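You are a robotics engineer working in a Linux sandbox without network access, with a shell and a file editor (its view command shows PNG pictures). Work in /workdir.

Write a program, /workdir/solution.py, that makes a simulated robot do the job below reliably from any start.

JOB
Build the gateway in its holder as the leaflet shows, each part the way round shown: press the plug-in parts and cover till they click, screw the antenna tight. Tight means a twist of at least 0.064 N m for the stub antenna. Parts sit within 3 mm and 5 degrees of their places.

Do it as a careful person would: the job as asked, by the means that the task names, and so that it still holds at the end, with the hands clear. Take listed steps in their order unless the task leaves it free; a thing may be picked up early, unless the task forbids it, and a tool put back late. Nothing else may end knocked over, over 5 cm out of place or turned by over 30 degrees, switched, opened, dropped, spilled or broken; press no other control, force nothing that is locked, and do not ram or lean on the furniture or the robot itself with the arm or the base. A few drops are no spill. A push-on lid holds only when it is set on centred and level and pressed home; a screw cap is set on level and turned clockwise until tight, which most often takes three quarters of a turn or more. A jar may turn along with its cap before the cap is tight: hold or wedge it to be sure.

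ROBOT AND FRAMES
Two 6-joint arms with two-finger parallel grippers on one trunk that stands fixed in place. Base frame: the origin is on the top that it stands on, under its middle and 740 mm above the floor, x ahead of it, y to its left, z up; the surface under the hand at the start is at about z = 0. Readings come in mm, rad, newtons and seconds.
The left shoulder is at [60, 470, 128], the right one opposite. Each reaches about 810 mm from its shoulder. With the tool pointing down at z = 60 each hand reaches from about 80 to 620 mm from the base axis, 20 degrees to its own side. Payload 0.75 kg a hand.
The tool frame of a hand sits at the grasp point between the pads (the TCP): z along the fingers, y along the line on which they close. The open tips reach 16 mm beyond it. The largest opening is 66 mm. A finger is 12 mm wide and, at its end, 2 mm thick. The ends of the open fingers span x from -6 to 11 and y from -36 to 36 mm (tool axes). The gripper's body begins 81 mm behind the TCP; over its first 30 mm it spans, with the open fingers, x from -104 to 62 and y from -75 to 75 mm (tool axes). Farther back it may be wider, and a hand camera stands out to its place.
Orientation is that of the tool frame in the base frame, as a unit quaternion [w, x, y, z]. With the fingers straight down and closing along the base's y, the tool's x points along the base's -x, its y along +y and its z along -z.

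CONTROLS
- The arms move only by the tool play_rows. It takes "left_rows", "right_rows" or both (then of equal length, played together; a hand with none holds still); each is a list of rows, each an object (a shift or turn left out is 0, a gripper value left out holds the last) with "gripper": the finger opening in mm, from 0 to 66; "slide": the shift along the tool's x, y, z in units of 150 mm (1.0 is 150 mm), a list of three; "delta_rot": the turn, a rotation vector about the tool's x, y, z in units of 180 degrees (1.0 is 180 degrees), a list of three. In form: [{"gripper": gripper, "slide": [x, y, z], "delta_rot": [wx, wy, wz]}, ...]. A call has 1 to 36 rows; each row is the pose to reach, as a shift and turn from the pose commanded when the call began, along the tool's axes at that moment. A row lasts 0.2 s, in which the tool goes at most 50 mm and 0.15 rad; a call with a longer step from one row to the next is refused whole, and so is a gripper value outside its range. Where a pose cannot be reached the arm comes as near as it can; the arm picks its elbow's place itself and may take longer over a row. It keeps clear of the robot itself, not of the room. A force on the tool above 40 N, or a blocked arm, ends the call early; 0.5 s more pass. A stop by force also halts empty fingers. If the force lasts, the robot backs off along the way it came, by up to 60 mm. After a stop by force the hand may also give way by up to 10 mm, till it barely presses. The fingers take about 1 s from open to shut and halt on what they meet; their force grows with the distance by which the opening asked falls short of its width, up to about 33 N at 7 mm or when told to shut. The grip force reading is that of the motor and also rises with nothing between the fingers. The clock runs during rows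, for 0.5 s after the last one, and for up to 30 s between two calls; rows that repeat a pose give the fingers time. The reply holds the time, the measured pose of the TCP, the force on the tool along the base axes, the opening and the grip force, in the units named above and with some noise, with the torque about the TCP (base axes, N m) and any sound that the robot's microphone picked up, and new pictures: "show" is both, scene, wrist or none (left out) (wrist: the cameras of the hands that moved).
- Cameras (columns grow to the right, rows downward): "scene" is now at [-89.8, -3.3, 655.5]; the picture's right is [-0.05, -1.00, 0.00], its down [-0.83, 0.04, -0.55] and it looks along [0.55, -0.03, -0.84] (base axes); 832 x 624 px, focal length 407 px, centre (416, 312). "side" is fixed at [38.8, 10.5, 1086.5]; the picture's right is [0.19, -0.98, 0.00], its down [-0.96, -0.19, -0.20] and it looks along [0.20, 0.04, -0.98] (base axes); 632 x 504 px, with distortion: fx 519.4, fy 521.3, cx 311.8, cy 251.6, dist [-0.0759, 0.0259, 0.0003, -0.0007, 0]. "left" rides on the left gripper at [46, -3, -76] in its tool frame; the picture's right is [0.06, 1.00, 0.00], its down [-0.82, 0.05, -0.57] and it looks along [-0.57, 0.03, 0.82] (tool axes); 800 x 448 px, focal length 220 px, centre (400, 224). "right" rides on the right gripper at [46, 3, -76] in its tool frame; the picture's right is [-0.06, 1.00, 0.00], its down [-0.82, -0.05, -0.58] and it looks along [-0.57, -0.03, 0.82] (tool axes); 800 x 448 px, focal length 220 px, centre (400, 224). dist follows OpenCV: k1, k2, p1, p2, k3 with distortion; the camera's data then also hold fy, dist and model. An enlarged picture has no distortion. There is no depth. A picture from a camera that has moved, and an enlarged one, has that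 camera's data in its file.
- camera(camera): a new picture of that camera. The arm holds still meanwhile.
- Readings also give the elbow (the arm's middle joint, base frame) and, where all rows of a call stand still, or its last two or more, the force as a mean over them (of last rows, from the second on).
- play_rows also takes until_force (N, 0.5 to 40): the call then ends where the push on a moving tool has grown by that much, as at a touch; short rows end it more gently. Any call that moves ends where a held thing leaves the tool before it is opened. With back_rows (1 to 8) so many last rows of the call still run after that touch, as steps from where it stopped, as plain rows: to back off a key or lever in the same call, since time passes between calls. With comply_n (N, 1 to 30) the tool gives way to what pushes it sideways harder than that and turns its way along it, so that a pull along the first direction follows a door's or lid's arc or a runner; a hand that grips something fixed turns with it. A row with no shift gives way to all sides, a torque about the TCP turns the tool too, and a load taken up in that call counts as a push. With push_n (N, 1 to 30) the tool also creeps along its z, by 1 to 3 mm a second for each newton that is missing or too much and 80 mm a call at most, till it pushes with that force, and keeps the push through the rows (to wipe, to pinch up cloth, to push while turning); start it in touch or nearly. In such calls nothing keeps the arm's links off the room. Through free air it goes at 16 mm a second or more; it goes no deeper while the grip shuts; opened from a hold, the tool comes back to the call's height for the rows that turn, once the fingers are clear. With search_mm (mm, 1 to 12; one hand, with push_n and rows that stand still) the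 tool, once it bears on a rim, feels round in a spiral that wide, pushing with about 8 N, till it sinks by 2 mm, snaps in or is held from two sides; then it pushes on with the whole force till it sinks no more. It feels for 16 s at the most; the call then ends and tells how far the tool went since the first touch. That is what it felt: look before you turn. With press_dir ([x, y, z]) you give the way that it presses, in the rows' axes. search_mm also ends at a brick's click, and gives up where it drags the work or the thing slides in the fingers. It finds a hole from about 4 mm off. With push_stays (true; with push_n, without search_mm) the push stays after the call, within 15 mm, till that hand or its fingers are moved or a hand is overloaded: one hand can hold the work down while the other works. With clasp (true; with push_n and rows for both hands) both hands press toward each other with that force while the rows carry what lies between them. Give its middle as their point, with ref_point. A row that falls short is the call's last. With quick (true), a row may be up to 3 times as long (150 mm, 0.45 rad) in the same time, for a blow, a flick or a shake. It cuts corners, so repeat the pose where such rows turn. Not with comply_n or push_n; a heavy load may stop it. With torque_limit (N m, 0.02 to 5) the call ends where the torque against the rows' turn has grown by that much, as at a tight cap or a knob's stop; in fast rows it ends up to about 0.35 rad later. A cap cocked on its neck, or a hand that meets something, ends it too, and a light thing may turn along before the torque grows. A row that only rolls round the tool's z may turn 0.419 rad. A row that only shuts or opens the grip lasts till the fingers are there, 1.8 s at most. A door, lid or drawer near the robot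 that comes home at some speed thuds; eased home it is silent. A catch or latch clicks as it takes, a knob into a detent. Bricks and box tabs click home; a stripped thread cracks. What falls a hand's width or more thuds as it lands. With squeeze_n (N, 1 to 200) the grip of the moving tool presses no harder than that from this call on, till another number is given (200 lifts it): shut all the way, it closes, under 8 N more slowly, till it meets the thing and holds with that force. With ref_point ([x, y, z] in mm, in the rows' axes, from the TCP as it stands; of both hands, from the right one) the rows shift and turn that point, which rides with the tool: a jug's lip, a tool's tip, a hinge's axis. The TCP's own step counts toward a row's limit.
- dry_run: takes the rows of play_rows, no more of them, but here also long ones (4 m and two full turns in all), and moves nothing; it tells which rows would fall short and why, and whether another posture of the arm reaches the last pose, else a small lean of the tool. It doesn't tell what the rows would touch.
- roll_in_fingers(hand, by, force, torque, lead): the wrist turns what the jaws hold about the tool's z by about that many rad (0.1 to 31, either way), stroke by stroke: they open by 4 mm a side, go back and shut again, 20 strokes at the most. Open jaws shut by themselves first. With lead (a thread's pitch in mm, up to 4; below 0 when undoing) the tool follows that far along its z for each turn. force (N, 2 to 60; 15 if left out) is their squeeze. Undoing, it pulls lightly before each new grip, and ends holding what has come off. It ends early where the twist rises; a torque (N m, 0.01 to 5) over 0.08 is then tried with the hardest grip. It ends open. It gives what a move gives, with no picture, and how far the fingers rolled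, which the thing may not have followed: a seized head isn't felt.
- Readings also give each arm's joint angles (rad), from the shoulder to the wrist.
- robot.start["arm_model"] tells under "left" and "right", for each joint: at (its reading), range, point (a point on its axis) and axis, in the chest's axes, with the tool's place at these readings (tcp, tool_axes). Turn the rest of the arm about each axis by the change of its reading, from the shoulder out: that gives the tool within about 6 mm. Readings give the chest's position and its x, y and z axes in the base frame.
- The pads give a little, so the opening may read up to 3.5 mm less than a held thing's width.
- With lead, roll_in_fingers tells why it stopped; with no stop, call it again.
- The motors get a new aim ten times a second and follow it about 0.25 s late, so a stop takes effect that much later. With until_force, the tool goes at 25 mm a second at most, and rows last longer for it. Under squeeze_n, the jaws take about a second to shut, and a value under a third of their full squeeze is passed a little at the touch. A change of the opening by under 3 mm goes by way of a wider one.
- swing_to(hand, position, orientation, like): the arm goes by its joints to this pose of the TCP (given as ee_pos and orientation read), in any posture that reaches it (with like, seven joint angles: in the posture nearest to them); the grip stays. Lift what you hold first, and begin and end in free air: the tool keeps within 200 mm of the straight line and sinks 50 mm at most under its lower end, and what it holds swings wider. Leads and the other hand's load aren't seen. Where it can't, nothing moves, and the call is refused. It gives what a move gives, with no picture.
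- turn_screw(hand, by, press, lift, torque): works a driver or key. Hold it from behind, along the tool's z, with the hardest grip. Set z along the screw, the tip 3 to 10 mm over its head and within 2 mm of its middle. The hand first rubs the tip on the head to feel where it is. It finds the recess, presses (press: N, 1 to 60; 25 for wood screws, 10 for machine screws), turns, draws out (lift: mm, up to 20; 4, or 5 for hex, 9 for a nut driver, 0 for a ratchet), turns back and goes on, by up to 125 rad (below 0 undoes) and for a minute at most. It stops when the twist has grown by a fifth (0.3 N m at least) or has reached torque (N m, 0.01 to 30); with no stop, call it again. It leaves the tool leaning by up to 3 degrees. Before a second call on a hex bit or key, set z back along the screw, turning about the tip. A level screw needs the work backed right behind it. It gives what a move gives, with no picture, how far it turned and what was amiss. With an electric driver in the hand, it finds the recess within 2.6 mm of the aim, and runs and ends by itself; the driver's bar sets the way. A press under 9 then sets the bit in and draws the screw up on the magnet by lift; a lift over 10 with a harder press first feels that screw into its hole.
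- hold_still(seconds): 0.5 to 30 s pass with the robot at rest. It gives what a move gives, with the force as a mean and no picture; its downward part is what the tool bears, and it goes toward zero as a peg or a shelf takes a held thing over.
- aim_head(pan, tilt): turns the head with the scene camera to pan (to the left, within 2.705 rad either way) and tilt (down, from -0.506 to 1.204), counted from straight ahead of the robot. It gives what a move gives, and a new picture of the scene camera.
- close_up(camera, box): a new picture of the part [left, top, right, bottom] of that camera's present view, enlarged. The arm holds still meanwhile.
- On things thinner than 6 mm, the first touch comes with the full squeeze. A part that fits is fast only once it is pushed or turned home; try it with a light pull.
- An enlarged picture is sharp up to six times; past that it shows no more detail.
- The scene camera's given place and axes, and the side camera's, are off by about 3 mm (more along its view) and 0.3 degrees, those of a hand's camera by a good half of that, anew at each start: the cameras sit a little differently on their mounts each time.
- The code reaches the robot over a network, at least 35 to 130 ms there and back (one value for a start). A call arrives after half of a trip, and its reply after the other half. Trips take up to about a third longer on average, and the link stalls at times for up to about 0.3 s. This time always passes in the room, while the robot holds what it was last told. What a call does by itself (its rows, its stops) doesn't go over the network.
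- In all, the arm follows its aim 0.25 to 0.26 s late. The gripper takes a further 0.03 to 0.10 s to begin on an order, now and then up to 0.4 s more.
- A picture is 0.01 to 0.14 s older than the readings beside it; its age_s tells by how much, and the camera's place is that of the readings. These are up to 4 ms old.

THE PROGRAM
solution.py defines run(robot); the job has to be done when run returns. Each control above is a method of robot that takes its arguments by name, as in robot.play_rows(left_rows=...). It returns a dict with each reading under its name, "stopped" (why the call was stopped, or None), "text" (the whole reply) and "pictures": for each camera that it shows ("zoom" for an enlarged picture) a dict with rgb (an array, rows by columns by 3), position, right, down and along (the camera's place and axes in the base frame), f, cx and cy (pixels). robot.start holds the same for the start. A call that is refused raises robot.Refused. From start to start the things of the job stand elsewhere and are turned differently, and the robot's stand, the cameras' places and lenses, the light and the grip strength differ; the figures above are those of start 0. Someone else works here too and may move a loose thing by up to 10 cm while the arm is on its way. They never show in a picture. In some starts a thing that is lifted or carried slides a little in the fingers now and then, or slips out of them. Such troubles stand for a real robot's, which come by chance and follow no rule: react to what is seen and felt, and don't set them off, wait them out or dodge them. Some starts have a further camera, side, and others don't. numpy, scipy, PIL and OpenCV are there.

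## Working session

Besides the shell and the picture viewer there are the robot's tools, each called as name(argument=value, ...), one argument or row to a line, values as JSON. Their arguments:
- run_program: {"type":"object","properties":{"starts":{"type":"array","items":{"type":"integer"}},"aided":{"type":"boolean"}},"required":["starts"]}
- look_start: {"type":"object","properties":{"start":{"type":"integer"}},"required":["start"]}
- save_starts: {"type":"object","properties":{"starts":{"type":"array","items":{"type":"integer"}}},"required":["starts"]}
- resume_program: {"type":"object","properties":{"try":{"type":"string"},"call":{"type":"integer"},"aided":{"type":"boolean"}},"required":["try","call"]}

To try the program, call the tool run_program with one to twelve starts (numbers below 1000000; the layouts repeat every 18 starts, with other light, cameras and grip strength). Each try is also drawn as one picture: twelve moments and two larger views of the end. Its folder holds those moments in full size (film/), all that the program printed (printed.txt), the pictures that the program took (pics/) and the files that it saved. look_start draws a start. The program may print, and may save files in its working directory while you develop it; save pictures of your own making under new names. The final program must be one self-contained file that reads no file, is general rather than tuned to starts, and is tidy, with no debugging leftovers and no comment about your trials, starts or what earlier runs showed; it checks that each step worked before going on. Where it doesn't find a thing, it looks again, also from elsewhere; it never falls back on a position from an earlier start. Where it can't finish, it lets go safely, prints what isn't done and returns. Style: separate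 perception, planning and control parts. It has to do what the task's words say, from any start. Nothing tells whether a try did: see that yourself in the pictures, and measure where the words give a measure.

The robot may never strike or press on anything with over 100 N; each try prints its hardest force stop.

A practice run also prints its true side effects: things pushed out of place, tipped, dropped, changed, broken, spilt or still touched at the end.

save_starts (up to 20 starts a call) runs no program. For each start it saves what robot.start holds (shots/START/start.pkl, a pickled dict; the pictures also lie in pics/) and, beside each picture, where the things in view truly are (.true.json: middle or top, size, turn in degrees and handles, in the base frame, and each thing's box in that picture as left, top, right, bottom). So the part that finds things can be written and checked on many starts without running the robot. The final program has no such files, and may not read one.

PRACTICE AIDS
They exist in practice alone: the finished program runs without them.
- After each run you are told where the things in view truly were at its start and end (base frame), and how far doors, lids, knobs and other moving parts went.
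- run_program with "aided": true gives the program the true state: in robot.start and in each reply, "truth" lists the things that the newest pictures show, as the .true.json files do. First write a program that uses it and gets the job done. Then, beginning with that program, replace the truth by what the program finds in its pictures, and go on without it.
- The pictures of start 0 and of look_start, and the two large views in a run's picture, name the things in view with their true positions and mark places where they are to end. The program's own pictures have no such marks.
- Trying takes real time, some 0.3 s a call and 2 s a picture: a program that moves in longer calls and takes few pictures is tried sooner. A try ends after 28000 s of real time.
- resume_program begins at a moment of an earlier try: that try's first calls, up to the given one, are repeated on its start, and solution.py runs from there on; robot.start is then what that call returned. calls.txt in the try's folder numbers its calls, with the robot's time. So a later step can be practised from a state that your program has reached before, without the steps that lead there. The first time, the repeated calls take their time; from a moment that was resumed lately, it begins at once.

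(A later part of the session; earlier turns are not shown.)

```bash
cd /workdir; ls -R runs/003_start0; cat runs/003_start0/calls.txt; head -c 5000 runs/003_start0/printed.txt
```

```text
runs/003_start0:
calls.txt
film
film.png
leaf.png
leaf0.png
leaf1.png
leaf2.png
leaf3.png
leaf4.png
leaf5.png
pics
printed.txt
solution.py

runs/003_start0/film:
00_0s.png
01_0s.png
02_0s.png
03_4s.png
04_4s.png
05_4s.png
06_4s.png
07_4s.png
08_4s.png
09_7s.png
10_7s.png
11_7s.png

runs/003_start0/pics:
000_left.json
000_left.png
000_right.json
000_right.png
000_scene.json
000_scene.png
000_side.json
000_side.png
003_scene.json
003_scene.png
004_zoom.json
004_zoom.png
005_zoom.json
005_zoom.png
006_zoom.json
006_zoom.png
007_zoom.json
007_zoom.png
008_zoom.json
008_zoom.png
009_zoom.json
009_zoom.png
010_zoom.json
010_zoom.png
1 1.6 s swing_to
2 3.9 s swing_to
3 4.0 s camera
4 4.1 s close_up
5 4.5 s close_up
6 4.9 s close_up
7 5.3 s close_up
8 5.7 s close_up
9 6.1 s close_up
10 6.6 s close_up
{'stopped': None, 'time_s': 0.0, 'left_ee_pos': [386.4, 245.7, 214.1], 'left_orientation': [-0.009, 0.002, 1.0, 0.006], 'left_wrist_force': [-0.1, -0.4, 0.9], 'left_torque': [0.02, 0.02, 0.04], 'left_finger_gap': 65.9, 'left_finger_force': 0.1, 'left_joint angles': [0.602, 0.138, 0.0, 1.443, 0.0, 1.581, 0.597], 'left_elbow': [142.9, 413.3, 417.0], 'right_ee_pos': [276.7, -77.3, 258.2], 'right_orientation': [-0.006, -0.004, 1.0, -0.01], 'right_wrist_force': [0.2, -0.9, 0.1], 'right_torque': [0.01, 0.0, -0.03], 'right_finger_gap': 65.9, 'right_finger_force': 0.1, 'right_joint angles': [1.066, 0.36, 0.0, 0.974, 0.002, 1.829, 1.058], 'right_elbow': [137.9, -329.0, 388.1], 'chest position': [-0.2, -0.0, 128.1], 'chest axes': [[1.0, -0.0002, 0.0], [0.0002, 1.0, 0.0], [0.0, 0.0, 1.0]], 'head pan, tilt':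 [-0.047, 0.99], 'truth': [{'name': 'main board', 'centre': [116.0, 268.0, 16.0], 'size': [147.0, 77.0, 32.0], 'yaw': -177.0, 'tilt': 0, 'foot_top_z': [0.0, 32.0]}, {'name': 'radio module', 'centre': [247.0, -271.0, 13.0], 'size': [46.0, 32.0, 14.0], 'yaw': 177.0, 'tilt': 0, 'foot_top_z': [6.0, 20.0]}, {'name': 'input module', 'centre': [424.0, -56.0, 7.0], 'size': [46.0, 32.0, 14.0], 'yaw': -85.0, 'tilt': 0, 'foot_top_z': [0.0, 14.0]}, {'name': 'relay', 'centre': [458.0, -233.0, 8.0], 'size': [20.0, 13.0, 16.0], 'yaw': 176.0, 'tilt': 0, 'foot_top_z': [0.0, 16.0]}, {'name': 'relay', 'centre': [411.0, 48.0, 8.0], 'size': [20.0, 13.0, 16.0], 'yaw': 66.0, 'tilt': 0, 'foot_top_z': [0.0, 16.0]}, {'name': 'backup cell', 'centre': [413.0, 101.0, 7.0], 'size': [25.0, 14.0, 14.0], 'yaw': 47.0, 'tilt': 0, 'foot_top_z': [0.0, 14.0]}, {'name': 'gateway cover', 'centre': [366.0, 261.0, 19.0], 'size': [160.0, 90.0, 38.0], 'yaw': 9.0, 'tilt': 0, 'foot_top_z': [0.0, 38.0]}, {'name': 'signal terminal', 'centre': [449.0, -4.0, 13.0], 'size': [20.0, 11.0, 25.0], 'yaw': -156.0, 'tilt': 0, 'foot_top_z': [0.0, 25.0]}, {'name': 'power terminal', 'centre': [150.0, -278.0, 13.0], 'size': [15.0, 11.0, 25.0], 'yaw': 110.0, 'tilt': 0, 'foot_top_z': [0.0, 25.0]}, {'name': 'stub antenna', 'centre': [371.0, -360.0, 35.0], 'size': [12.0, 12.0, 58.0], 'yaw': -92.0, 'tilt': 0, 'foot_top_z': [6.0, 64.0]}, {'name': 'gateway housing', 'centre': [279.0, 0.0, 16.0], 'size': [160.0, 92.0, 16.0], 'yaw': -90.0, 'tilt': 0, 'foot_top_z': [8.0, 24.0]}, {'name': 'gateway leaflet', 'centre': [613.0, 55.0, 133.0], 'size': [420.0, 193.0, 265.0], 'yaw': -96.0, 'tilt': 0, 'foot_top_z': [0.0, 265.0]}, {'name': 'kitting mat', 'centre': [299.0, -282.0, 8.0], 'size': [220.0, 210.0, 15.0], 'yaw': -92.0, 'tilt': 0, 'foot_top_z':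 [0.0, 15.0]}]}
['Refused', 'start']
time_s: 1.6
left_ee_pos: [252.5, 479.1, 297.9]
left_orientation: [-0.004, 0.0, 1.0, 0.001]
left_wrist_force: [2.8, -0.6, 3.8]
left_torque: [0.01, -0.09, 0.1]
left_finger_gap: 65.9
left_finger_force: 0.1
left_joint angles: [-0.045, -0.511, 0.0, 1.815, -0.002, 1.847, -0.047]
left_elbow: [-35.2, 466.1, 419.2]
right_ee_pos: [276.4, -77.8, 258.3]
right_orientation: [-0.007, -0.003, 1.0, -0.011]
right_wrist_force: [-2.8, -4.7, -3.1]
right_torque: [0.04, -0.01, -0.01]
right_finger_gap: 65.9
right_finger_force: 0.1
right_joint angles: [1.066, 0.361, 0.0, 0.974, 0.002, 1.834, 1.058]
right_elbow: [137.9, -329.0, 388.1]
chest position: [-0.2, -0.0, 128.1]
chest axes: [[1.0, 0.0001, 0.0], [-0.0001, 1.0, 0.0], [0.0, 0.0, 1.0]]
head pan, tilt: [-0.047, 0.99]
time_s: 3.9
left_ee_pos: [251.7, 479.2, 297.2]
left_orientation: [-0.005, 0.001, 1.0, 0.001]
left_wrist_force: [3.8, -0.5, 3.4]
left_torque: [0.02, 0.0, 0.02]
left_finger_gap: 65.9
left_finger_force: 0.1
left_joint angles: [-0.045, -0.513, 0.0, 1.819, -0.002, 1.847, -0.049]
left_elbow: [-35.2, 466.1, 419.2]
right_ee_pos: [281.6, -519.1, 296.8]
right_orientation: [-0.008, -0.001, 1.0, 0.001]
right_wrist_force: [5.3, -0.8, 3.6]
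right_torque: [-0.02, 0.07, -0.07]
right_finger_gap: 65.9
right_finger_force: 0.0
right_joint angles: [-0.216, -0.4, 0.0, 1.738, -0.002, 1.819, -0.22]
right_elbow: [0.1, -457.0, 428.0]
chest position: [-0.2, -0.0, 128.1]
chest axes: [[1.0, -0.0001, 0.0], [0.0001, 1.0, 0.0], [0.0, 0.0, 1.0]]
head pan, tilt: [-0.047, 0.99]
taken
leaf [250, 78, 480, 255] 3.53 times; it has an f, cx and cy of its own {'position': array([-89.8,  -3.3, 655.5]), 'right': array([-0.0473, -0.9989,  0.    ]), 'down': array([-0.8351,  0.0396, -0.5487]), 'along': array([ 0.5481, -0.026 , -0.836 ]), 'f': 1436.3, 'cx': 595.8, 'cy': 824.9, 'age_s': 0.034, 'rgb': (624, 832, 3)} 1.069140911102295
leaf0 [255, 95, 370, 165] 7.23 times; it has an f, cx and cy of its own {'position': array([-89.8,  -3.3, 655.5]), 'right': array([-0.0473, -0.9989,  0.    ]), 'down': array([-0.8351,  0.0395, -0.5487]), 'along': array([ 0.5481, -0.026 , -0.836 ]), 'f': 2947.5, 'cx': 1164.8, 'cy': 1628.7, 'age_s': 0.034, 'rgb': (624, 832, 3)} 1.2574200630187988
leaf1 [365, 95, 480, 165] 7.23 times; it has an f, cx and cy of its own {'position': array([-89.8,  -3.3, 655.5]), 'right': array([-0.0473, -0.9989, 
```

```bash
cd /workdir; python3 -c "
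from PIL import Image
W=Image.new('RGB',(832*2,624*3))
for i in range(6):
    W.paste(Image.open(f'runs/003_start0/leaf{i}.png'),((i%2)*832,(i//2)*624))
W.save(f'view/leaf.png')
"
```

```text
(no output)
```

View /workdir/view/leaf.png

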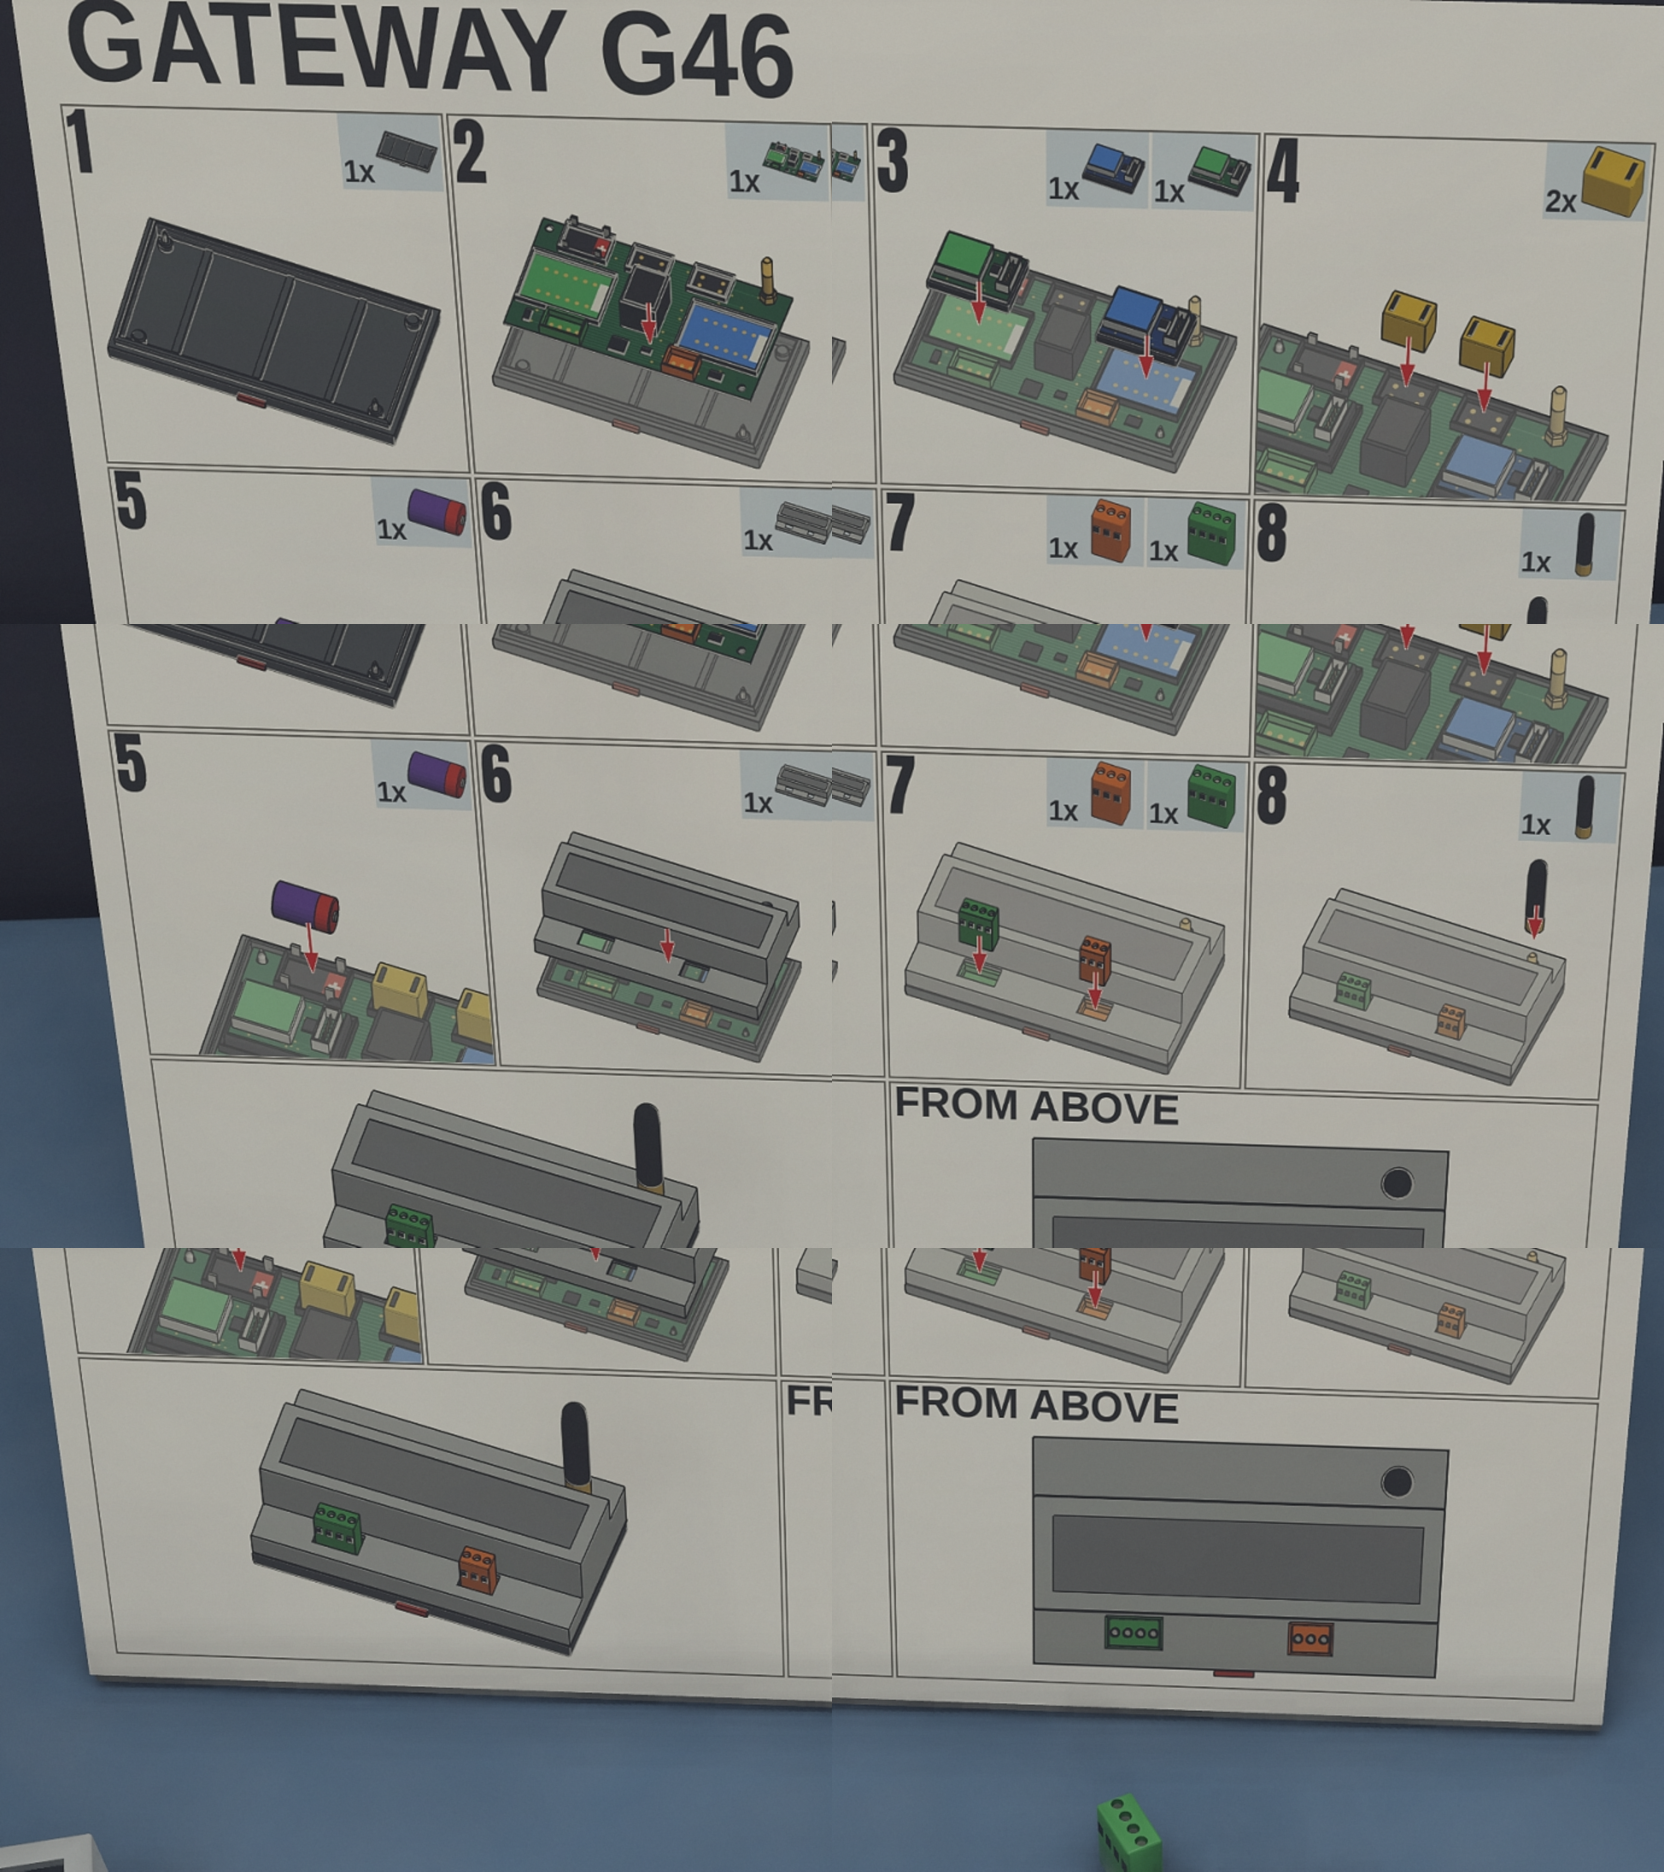

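```bash
cd /workdir; cat > solution.py <<'EOF'
import numpy as np, pickle, time
from scipy.spatial.transform import Rotation as Rot
from PIL import Image

def quat2R(q): return Rot.from_quat([q[1],q[2],q[3],q[0]]).as_matrix()
def R2quat(R):
    q=Rot.from_matrix(R).as_quat(); return [float(q[3]),float(q[0]),float(q[1]),float(q[2])]
def proj(c,p):
    d=np.array(p,float)-c['position']
    return np.array([c['cx']+c['f']*d@c['right']/(d@c['along']), c['cy']+c['f']*d@c['down']/(d@c['along'])])
def run(robot):
    s=robot.start
    Rd=np.diag([-1.,1,-1])
    r=robot.swing_to(hand='left',position=[250,480,300],orientation=R2quat(Rd))
    r=robot.swing_to(hand='right',position=[280,-520,300],orientation=R2quat(Rd))
    r=robot.camera(camera='scene')
    c=r['pictures']['scene']
    def zoom(name,box):
        t=time.time()
        r=robot.close_up(camera='scene',box=[int(b) for b in box])
        z=r['pictures']['zoom']
        Image.fromarray(z['rgb']).save(name+'.png')
    for i,t in enumerate(r['truth']):
        if t['name'] in('gateway leaflet','kitting mat'): continue
        cx,cy=proj(c,t['centre'])
        zoom(f"t{i:02d}",[cx-69,cy-52,cx+69,cy+52])
EOF
```

```text
(no output)
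```

run_program(
  starts=[0,7],
  aided=true,
)

```text
start 0: the program ran to its end; ended at 8 s after 13 calls; force stops 0; side effects: none; picture: runs/004_start0/film.png
truly, at the start (base frame, mm): main board middle [116.0, 268.0, 16.0], turned -177.0 degrees; radio module middle [247.0, -271.0, 13.0], turned 177.0 degrees; input module middle [424.0, -56.0, 7.0], turned -85.0 degrees; relay middle [458.0, -233.0, 8.0], turned 176.0 degrees; relay middle [411.0, 48.0, 8.0], turned 66.0 degrees; backup cell middle [413.0, 101.0, 7.0], turned 47.0 degrees; gateway cover middle [366.0, 261.0, 19.0], turned 9.0 degrees; signal terminal middle [449.0, -4.0, 13.0], turned -156.0 degrees; power terminal middle [150.0, -278.0, 13.0], turned 110.0 degrees; stub antenna middle [371.0, -360.0, 35.0], turned -92.0 degrees; gateway housing middle [279.0, 0.0, 16.0], turned -90.0 degrees; gateway leaflet middle [613.0, 55.0, 133.0], turned -96.0 degrees; kitting mat middle [299.0, -282.0, 8.0], turned -92.0 degrees
truly, at the end (base frame, mm): main board middle [116.0, 268.0, 16.0], turned -177.0 degrees; radio module middle [247.0, -271.0, 13.0], turned 177.0 degrees; input module middle [424.0, -56.0, 7.0], turned -85.0 degrees; relay middle [458.0, -233.0, 8.0], turned 176.0 degrees; relay middle [411.0, 48.0, 8.0], turned 66.0 degrees; backup cell middle [413.0, 101.0, 7.0], turned 47.0 degrees; gateway cover middle [366.0, 261.0, 19.0], turned 9.0 degrees; signal terminal middle [449.0, -4.0, 13.0], turned -156.0 degrees; power terminal middle [150.0, -278.0, 13.0], turned 110.0 degrees; stub antenna middle [371.0, -360.0, 35.0], turned -92.0 degrees; kitting mat middle [299.0, -282.0, 8.0], turned -92.0 degrees

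start 7: the program ran to its end; ended at 8 s after 13 calls; force stops 0; side effects: none; picture: runs/004_start7/film.png
truly, at the start (base frame, mm): main board middle [111.0, 204.0, 16.0], turned -41.0 degrees; radio module middle [129.0, -96.0, 7.0], turned -142.0 degrees; input module middle [253.0, -130.0, 11.0], turned 51.0 degrees; relay middle [249.0, 45.0, 7.0], turned 107.0 degrees; relay middle [225.0, -344.0, 8.0], turned 45.0 degrees; backup cell middle [489.0, -313.0, 11.0], turned 5.0 degrees; gateway cover middle [399.0, 411.0, 19.0], turned -126.0 degrees; signal terminal middle [497.0, -261.0, 6.0], turned -179.0 degrees; power terminal middle [472.0, -109.0, 19.0], turned -117.0 degrees; stub antenna middle [450.0, -290.0, 35.0], turned -90.0 degrees; gateway housing middle [329.0, 50.0, 16.0], turned -90.0 degrees; kitting mat middle [375.0, -215.0, 8.0], turned -90.0 degrees; gateway leaflet middle [647.0, -11.0, 133.0], turned -81.0 degrees
truly, at the end (base frame, mm): main board middle [111.0, 204.0, 16.0], turned -41.0 degrees; radio module middle [129.0, -96.0, 7.0], turned -142.0 degrees; input module middle [253.0, -130.0, 11.0], turned 51.0 degrees; relay middle [249.0, 45.0, 7.0], turned 107.0 degrees; relay middle [225.0, -344.0, 8.0], turned 45.0 degrees; backup cell middle [489.0, -313.0, 11.0], turned 5.0 degrees; gateway cover middle [399.0, 411.0, 19.0], turned -126.0 degrees; signal terminal middle [497.0, -261.0, 6.0], turned -179.0 degrees; power terminal middle [472.0, -109.0, 19.0], turned -117.0 degrees; stub antenna middle [450.0, -290.0, 35.0], turned -90.0 degrees; kitting mat middle [375.0, -215.0, 8.0], turned -90.0 degrees
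```

```bash
cd /workdir; cat > dev/sheet.py <<'EOF'
import sys
from PIL import Image, ImageDraw
def sheet(files,out,cols=2,w=None,crop=None,label=True):
    ims=[Image.open(f).convert('RGB') for f in files]
    if crop: ims=[im.crop(crop) for im in ims]
    if w: ims=[im.resize((w,int(im.height*w/im.width)),Image.LANCZOS) for im in ims]
    W=max(i.width for i in ims); H=max(i.height for i in ims)
    S=Image.new('RGB',(W*cols,H*((len(ims)+cols-1)//cols)))
    for k,im in enumerate(ims):
        if label: ImageDraw.Draw(im).text((4,2),'/'.join(files[k].split('/')[-3:]),fill=(255,255,0))
        S.paste(im,((k%cols)*W,(k//cols)*H))
    S.save(out)
if __name__=='__main__':
    out,cols,w=sys.argv[1],int(sys.argv[2]),int(sys.argv[3])
    sheet(sys.argv[4:],out,cols,w or None)
EOF
ls runs/004_start0 runs/004_start7; python3 dev/sheet.py view/a.png 2 0 runs/004_start0/t00.png runs/004_start0/t06.png runs/004_start0/t07.png runs/004_start0/t02.png runs/004_start0/t09.png runs/004_start7/t07.png
```

```text
runs/004_start0:
calls.txt
film
film.png
pics
printed.txt
solution.py
t00.png
t01.png
t02.png
t03.png
t04.png
t05.png
t06.png
t07.png
t08.png
t09.png

runs/004_start7:
calls.txt
film
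film.png
pics
printed.txt
solution.py
t00.png
t01.png
t02.png
t03.png
t04.png
t05.png
t06.png
t07.png
t08.png
t09.png
```

View /workdir/view/a.png

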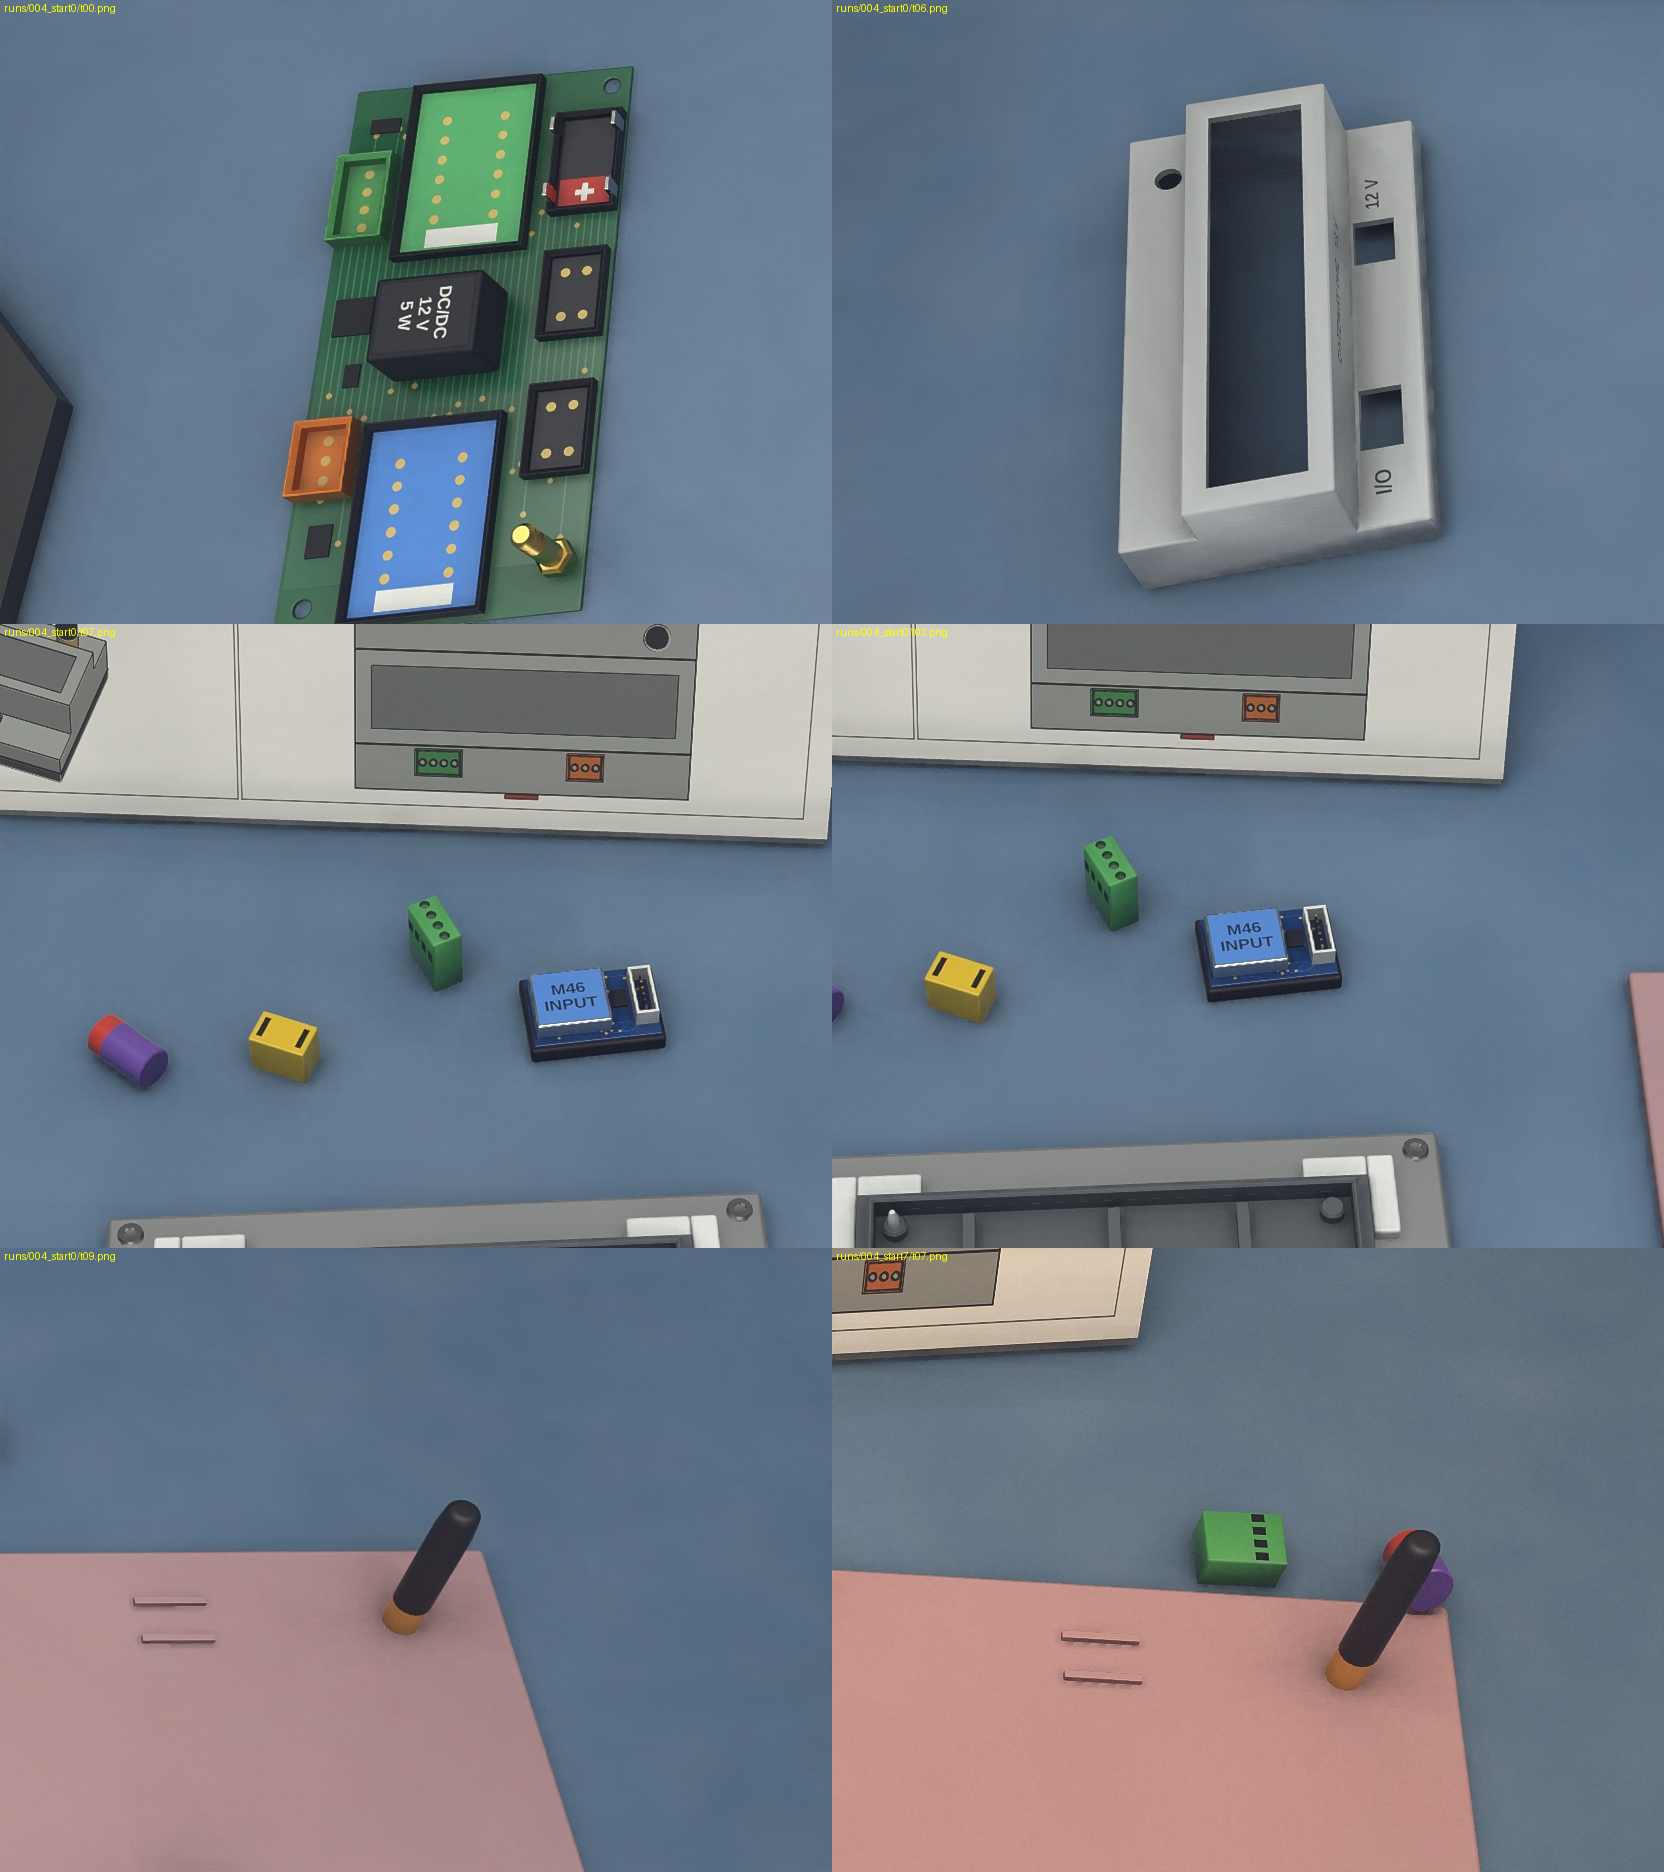

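View /workdir/runs/004_start0/film.png

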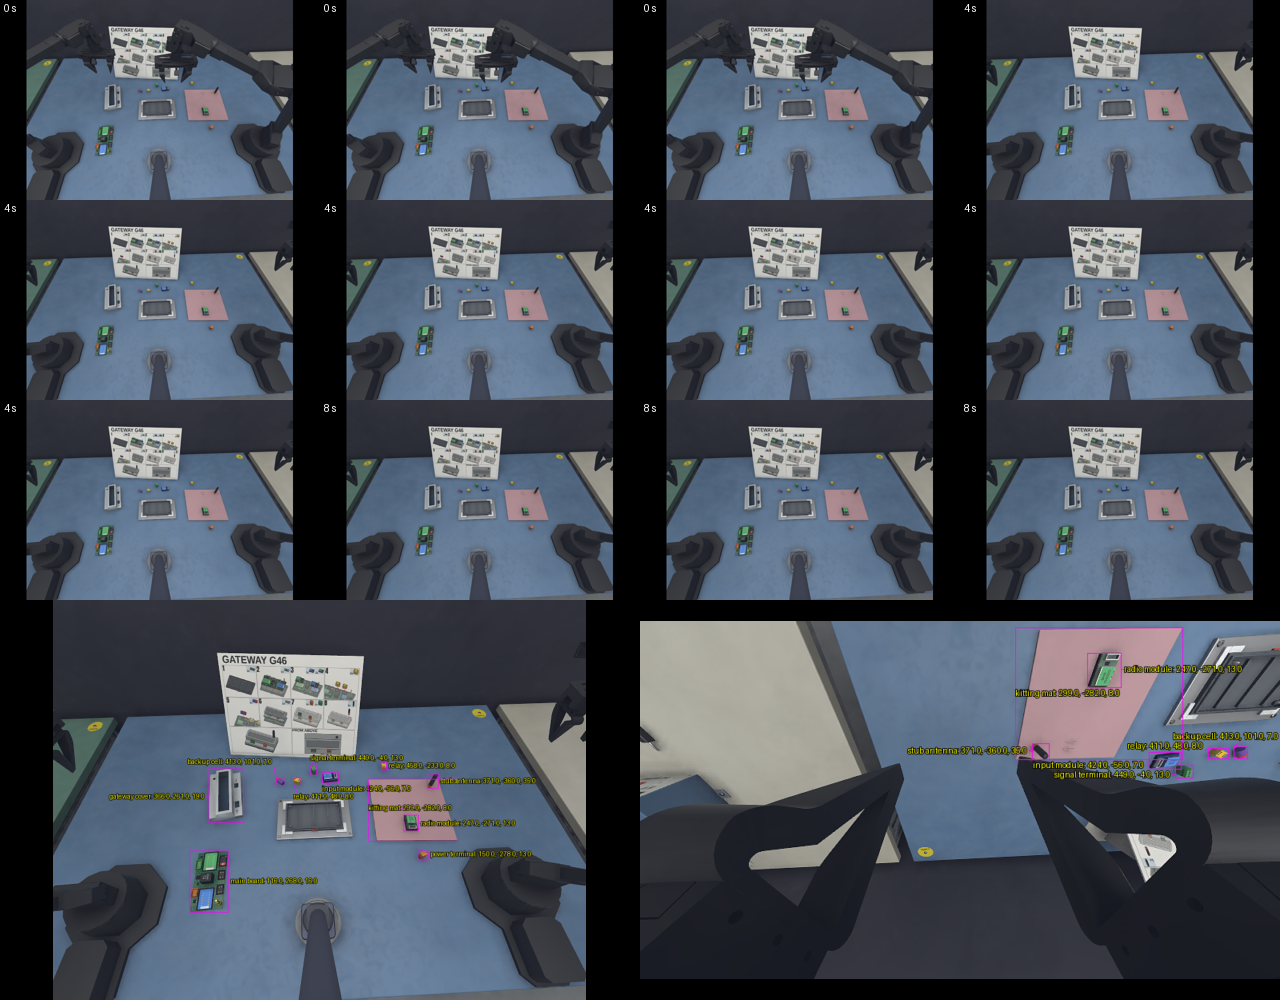

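```bash
cd /workdir; cat > dev/explib.py <<'EOF'
import numpy as np, pickle, time, math
from scipy.spatial.transform import Rotation as Rot
from PIL import Image
np.set_printoptions(precision=2,suppress=True,linewidth=200)
def quat2R(q): return Rot.from_quat([q[1],q[2],q[3],q[0]]).as_matrix()
def R2quat(R):
    q=Rot.from_matrix(R).as_quat(); return [float(q[3]),float(q[0]),float(q[1]),float(q[2])]
def proj(c,p):
    d=np.array(p,float)-c['position']
    return np.array([c['cx']+c['f']*d@c['right']/(d@c['along']), c['cy']+c['f']*d@c['down']/(d@c['along'])])
def Rz(a): return Rot.from_euler('z',a,degrees=True).as_matrix()
def Ry(a): return Rot.from_euler('y',a,degrees=True).as_matrix()
def Rx(a): return Rot.from_euler('x',a,degrees=True).as_matrix()
Rd=np.diag([-1.,1,-1])
class X:
    def __init__(s,robot):
        s.robot=robot; s.r=robot.start; s.log=[]
        s.cmd={h:(np.array(s.r[h+'_ee_pos']),quat2R(s.r[h+'_orientation'])) for h in('left','right')}
        s.n=0
    def rec(s,r,tag=''):
        s.n+=1
        if 'left_ee_pos' in r: s.r=r
        s.log.append(dict(n=s.n,tag=tag,cmd=dict(s.cmd),r={k:v for k,v in s.r.items() if k!='pictures'},pics={c:{k:v for k,v in p.items() if k!='rgb'} for c,p in r.get('pictures',{}).items()}))
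        return r
    def save(s): pickle.dump(s.log,open('log.pkl','wb'))
    def pose(s,h): return np.array(s.r[h+'_ee_pos']),quat2R(s.r[h+'_orientation'])
    def swing(s,h,p,R):
        r=s.robot.swing_to(hand=h,position=[float(v) for v in p],orientation=R2quat(R)); s.cmd[h]=(np.array(p,float),R); return s.rec(r,'swing')
    def move(s,h,p=None,R=None,grip=None,step=30,rstep=0.14,hold=0,tag='',**kw):
        p0,R0=s.cmd[h]; p=p0 if p is None else np.array(p,float); R=R0 if R is None else R
        d=R0.T@(p-p0); w=Rot.from_matrix(R0.T@R).as_rotvec()
        n=max(1,int(math.ceil(np.linalg.norm(d)/step)),int(math.ceil(np.linalg.norm(w)/rstep)))
        rows=[]
        for i in list(range(1,n+1))+[n]*hold:
            row=dict(slide=(d*i/n/150).tolist(),delta_rot=(w*i/n/np.pi).tolist())
            if grip is not None: row['gripper']=float(grip)
            rows.append(row)
        r=s.robot.play_rows(**{h+'_rows':rows},**kw); s.cmd[h]=(p,R)
        if r['stopped']: print('STOP',r['stopped'])
        return s.rec(r,tag)
    def cam(s,c,tag=''): return s.rec(s.robot.camera(camera=c),tag)['pictures'][c]
    def zoom(s,c,box,tag=''): return s.rec(s.robot.close_up(camera=c,box=[int(round(b)) for b in box]),tag)['pictures']['zoom']
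    def show(s,h,tag=''):
        p,R=s.pose(h); pc,Rc=s.cmd[h]
        print(tag,'t',s.r['time_s'],'pos',p,'err',p-pc,'rot',np.degrees(Rot.from_matrix(R@Rc.T).as_rotvec()),'F',s.r[h+'_wrist_force'],'gap',s.r[h+'_finger_gap'],s.r[h+'_finger_force'])
    def truth(s,name,r=None): return [t for t in (r or s.robot.start)['truth'] if t['name']==name]
EOF
cat > dev/e1.py <<'EOF'
def run(robot):
    x=X(robot); t0=time.time()
    x.swing('right',[280,-520,300],Rd)
    b=np.array(x.truth('main board')[0]['centre'])
    x.swing('left',b+[10,0,150],Rd); x.show('left')
    x.move('left',b+[0,0,50],hold=1); x.show('left')
    x.cam('left'); x.zoom('left',[250,30,550,255])
    print('real',time.time()-t0)
    for k in range(3):
        x.rec(robot.hold_still(seconds=0.5)); x.show('left','still')
    p=x.cmd['left'][0].copy()
    for ax in range(3):
        for sg in [1]*6+[-1]*12+[1]*6:
            p[ax]+=sg*0.7
            x.move('left',p); x.show('left',f'ax{ax} {sg}')
    print('real',time.time()-t0)
    for g in (40,20,10,0):
        x.move('left',grip=g); x.show('left'); x.cam('left')
    x.zoom('left',[333,150,467,250])
    x.save()
EOF
cat dev/explib.py dev/e1.py > solution.py
```

```text
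(no output)
```

run_program(
  starts=[0],
  aided=true,
)

```text
start 0: the program ran to its end; ended at 75 s after 89 calls; force stops 0; side effects: none; picture: runs/005_start0/film.png
truly, at the start (base frame, mm): main board middle [116.0, 268.0, 16.0], turned -177.0 degrees; radio module middle [247.0, -271.0, 13.0], turned 177.0 degrees; input module middle [424.0, -56.0, 7.0], turned -85.0 degrees; relay middle [458.0, -233.0, 8.0], turned 176.0 degrees; relay middle [411.0, 48.0, 8.0], turned 66.0 degrees; backup cell middle [413.0, 101.0, 7.0], turned 47.0 degrees; gateway cover middle [366.0, 261.0, 19.0], turned 9.0 degrees; signal terminal middle [449.0, -4.0, 13.0], turned -156.0 degrees; power terminal middle [150.0, -278.0, 13.0], turned 110.0 degrees; stub antenna middle [371.0, -360.0, 35.0], turned -92.0 degrees; gateway housing middle [279.0, 0.0, 16.0], turned -90.0 degrees; gateway leaflet middle [613.0, 55.0, 133.0], turned -96.0 degrees; kitting mat middle [299.0, -282.0, 8.0], turned -92.0 degrees
truly, at the end (base frame, mm): main board middle [116.0, 268.0, 16.0], turned -177.0 degrees; radio module middle [247.0, -271.0, 13.0], turned 177.0 degrees; input module middle [424.0, -56.0, 7.0], turned -85.0 degrees; relay middle [458.0, -233.0, 8.0], turned 176.0 degrees; relay middle [411.0, 48.0, 8.0], turned 66.0 degrees; backup cell middle [413.0, 101.0, 7.0], turned 47.0 degrees; gateway cover middle [366.0, 261.0, 19.0], turned 9.0 degrees; signal terminal middle [449.0, -4.0, 13.0], turned -156.0 degrees; power terminal middle [150.0, -278.0, 13.0], turned 110.0 degrees; stub antenna middle [371.0, -360.0, 35.0], turned -92.0 degrees; gateway housing middle [279.0, 0.0, 16.0], turned -90.0 degrees; kitting mat middle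 [299.0, -282.0, 8.0], turned -92.0 degrees
err [-1.4  3.6 -4.8] rot [ 1.15  0.34 -0.23] F [-1.4, -0.3, -1.2] gap 65.9 0.1
ax2 -1 t 56.1 pos [114.9 271.1  65. ] err [-1.1  3.1 -3.8] rot [ 0.92  0.23 -0.23] F [-0.9, -0.7, 1.2] gap 65.9 0.0
ax2 -1 t 57.0 pos [114.9 271.   65. ] err [-1.1  3.  -3.1] rot [ 0.92  0.23 -0.23] F [-0.3, 0.1, -0.6] gap 65.9 0.1
ax2 -1 t 57.8 pos [114.9 271.   65. ] err [-1.1  3.  -2.4] rot [ 0.92  0.23 -0.23] F [-0.9, 0.9, 0.1] gap 65.9 0.1
ax2 -1 t 58.6 pos [115.1 269.8  65.1] err [-0.9  1.8 -1.6] rot [ 0.69  0.23 -0.23] F [-0.3, 0.1, 1.0] gap 65.9 0.0
ax2 -1 t 59.5 pos [115.5 269.   64.3] err [-0.5  1.  -1.7] rot [ 0.46  0.11 -0.23] F [0.3, 1.5, 2.2] gap 65.9 0.0
ax2 -1 t 60.3 pos [115.6 268.9  64.3] err [-0.4  0.9 -1. ] rot [ 0.46  0.11 -0.23] F [-0.2, 1.0, 2.0] gap 65.9 0.1
ax2 -1 t 61.1 pos [115.6 268.8  64.2] err [-0.4  0.8 -0.4] rot [ 0.46  0.11 -0.23] F [-0.8, -1.7, 1.8] gap 65.9 0.0
ax2 -1 t 62.0 pos [115.6 268.6  63.3] err [-0.4  0.6 -0.6] rot [ 0.34  0.11 -0.23] F [-1.2, -0.4, 2.9] gap 65.9 0.1
ax2 -1 t 62.8 pos [115.7 268.5  62.8] err [-0.3  0.5 -0.4] rot [ 0.46  0.11 -0.23] F [-0.3, -0.5, 1.8] gap 65.9 0.1
ax2 -1 t 63.6 pos [115.5 269.   62.1] err [-0.5  1.  -0.4] rot [ 0.46  0.11 -0.23] F [-1.4, -1.3, 2.0] gap 65.9 0.0
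ax2 -1 t 64.5 pos [115.9 268.5  61.5] err [-0.1  0.5 -0.3] rot [ 0.46  0.11 -0.23] F [-1.1, 0.0, 3.5] gap 65.9 0.0
ax2 1 t 65.3 pos [115.7 269.3  61.5] err [-0.3  1.3 -1. ] rot [ 0.46  0.11 -0.23] F [-0.8, -0.8, 1.1] gap 65.9 0.0
ax2 1 t 66.1 pos [115.6 269.5  61.5] err [-0.4  1.5 -1.7] rot [ 0.57  0.11 -0.23] F [0.1, -2.6, 0.4] gap 65.9 0.1
ax2 1 t 67.0 pos [115.3 270.1  61.2] err [-0.7  2.1 -2.7] rot [ 0.8   0.23 -0.23] F [1.1, -2.0, -1.5] gap 65.9 0.1
ax2 1 t 67.8 pos [115.  271.   61.4] err [-1.   3.  -3.2] rot [ 1.03  0.34 -0.23] F [0.7, -3.1, -2.3] gap 65.9 0.1
ax2 1 t 68.7 pos [115.  271.   61.4] err [-1.   3.  -3.9] rot [ 1.03  0.34 -0.23] F [0.9, -3.1, -1.4] gap 65.9 0.0
ax2 1 t 69.5 pos [114.7 271.9  61.2] err [-1.3  3.9 -4.8] rot [ 1.26  0.34 -0.23] F [-1.0, -1.8, -2.8] gap 65.9 0.1
real 75.43934059143066
 t 70.7 pos [115.  271.9  61.4] err [-1.   3.9 -4.6] rot [ 1.26  0.23 -0.34] F [0.9, -0.5, -3.7] gap 40.0 0.2
 t 71.9 pos [115.2 272.   61.5] err [-0.8  4.  -4.5] rot [1.26 0.23 0.  ] F [0.1, -1.0, -2.3] gap 20.0 0.0
 t 73.1 pos [115.1 270.6  62.4] err [-0.9  2.6 -3.6] rot [ 0.8   0.34 -0.11] F [-1.0, -4.0, -1.6] gap 9.9 0.2
 t 74.2 pos [115.7 270.5  63.2] err [-0.3  2.5 -2.8] rot [ 0.57  0.23 -0.11] F [-1.0, -4.0, -0.1] gap 0.0 26.1
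```

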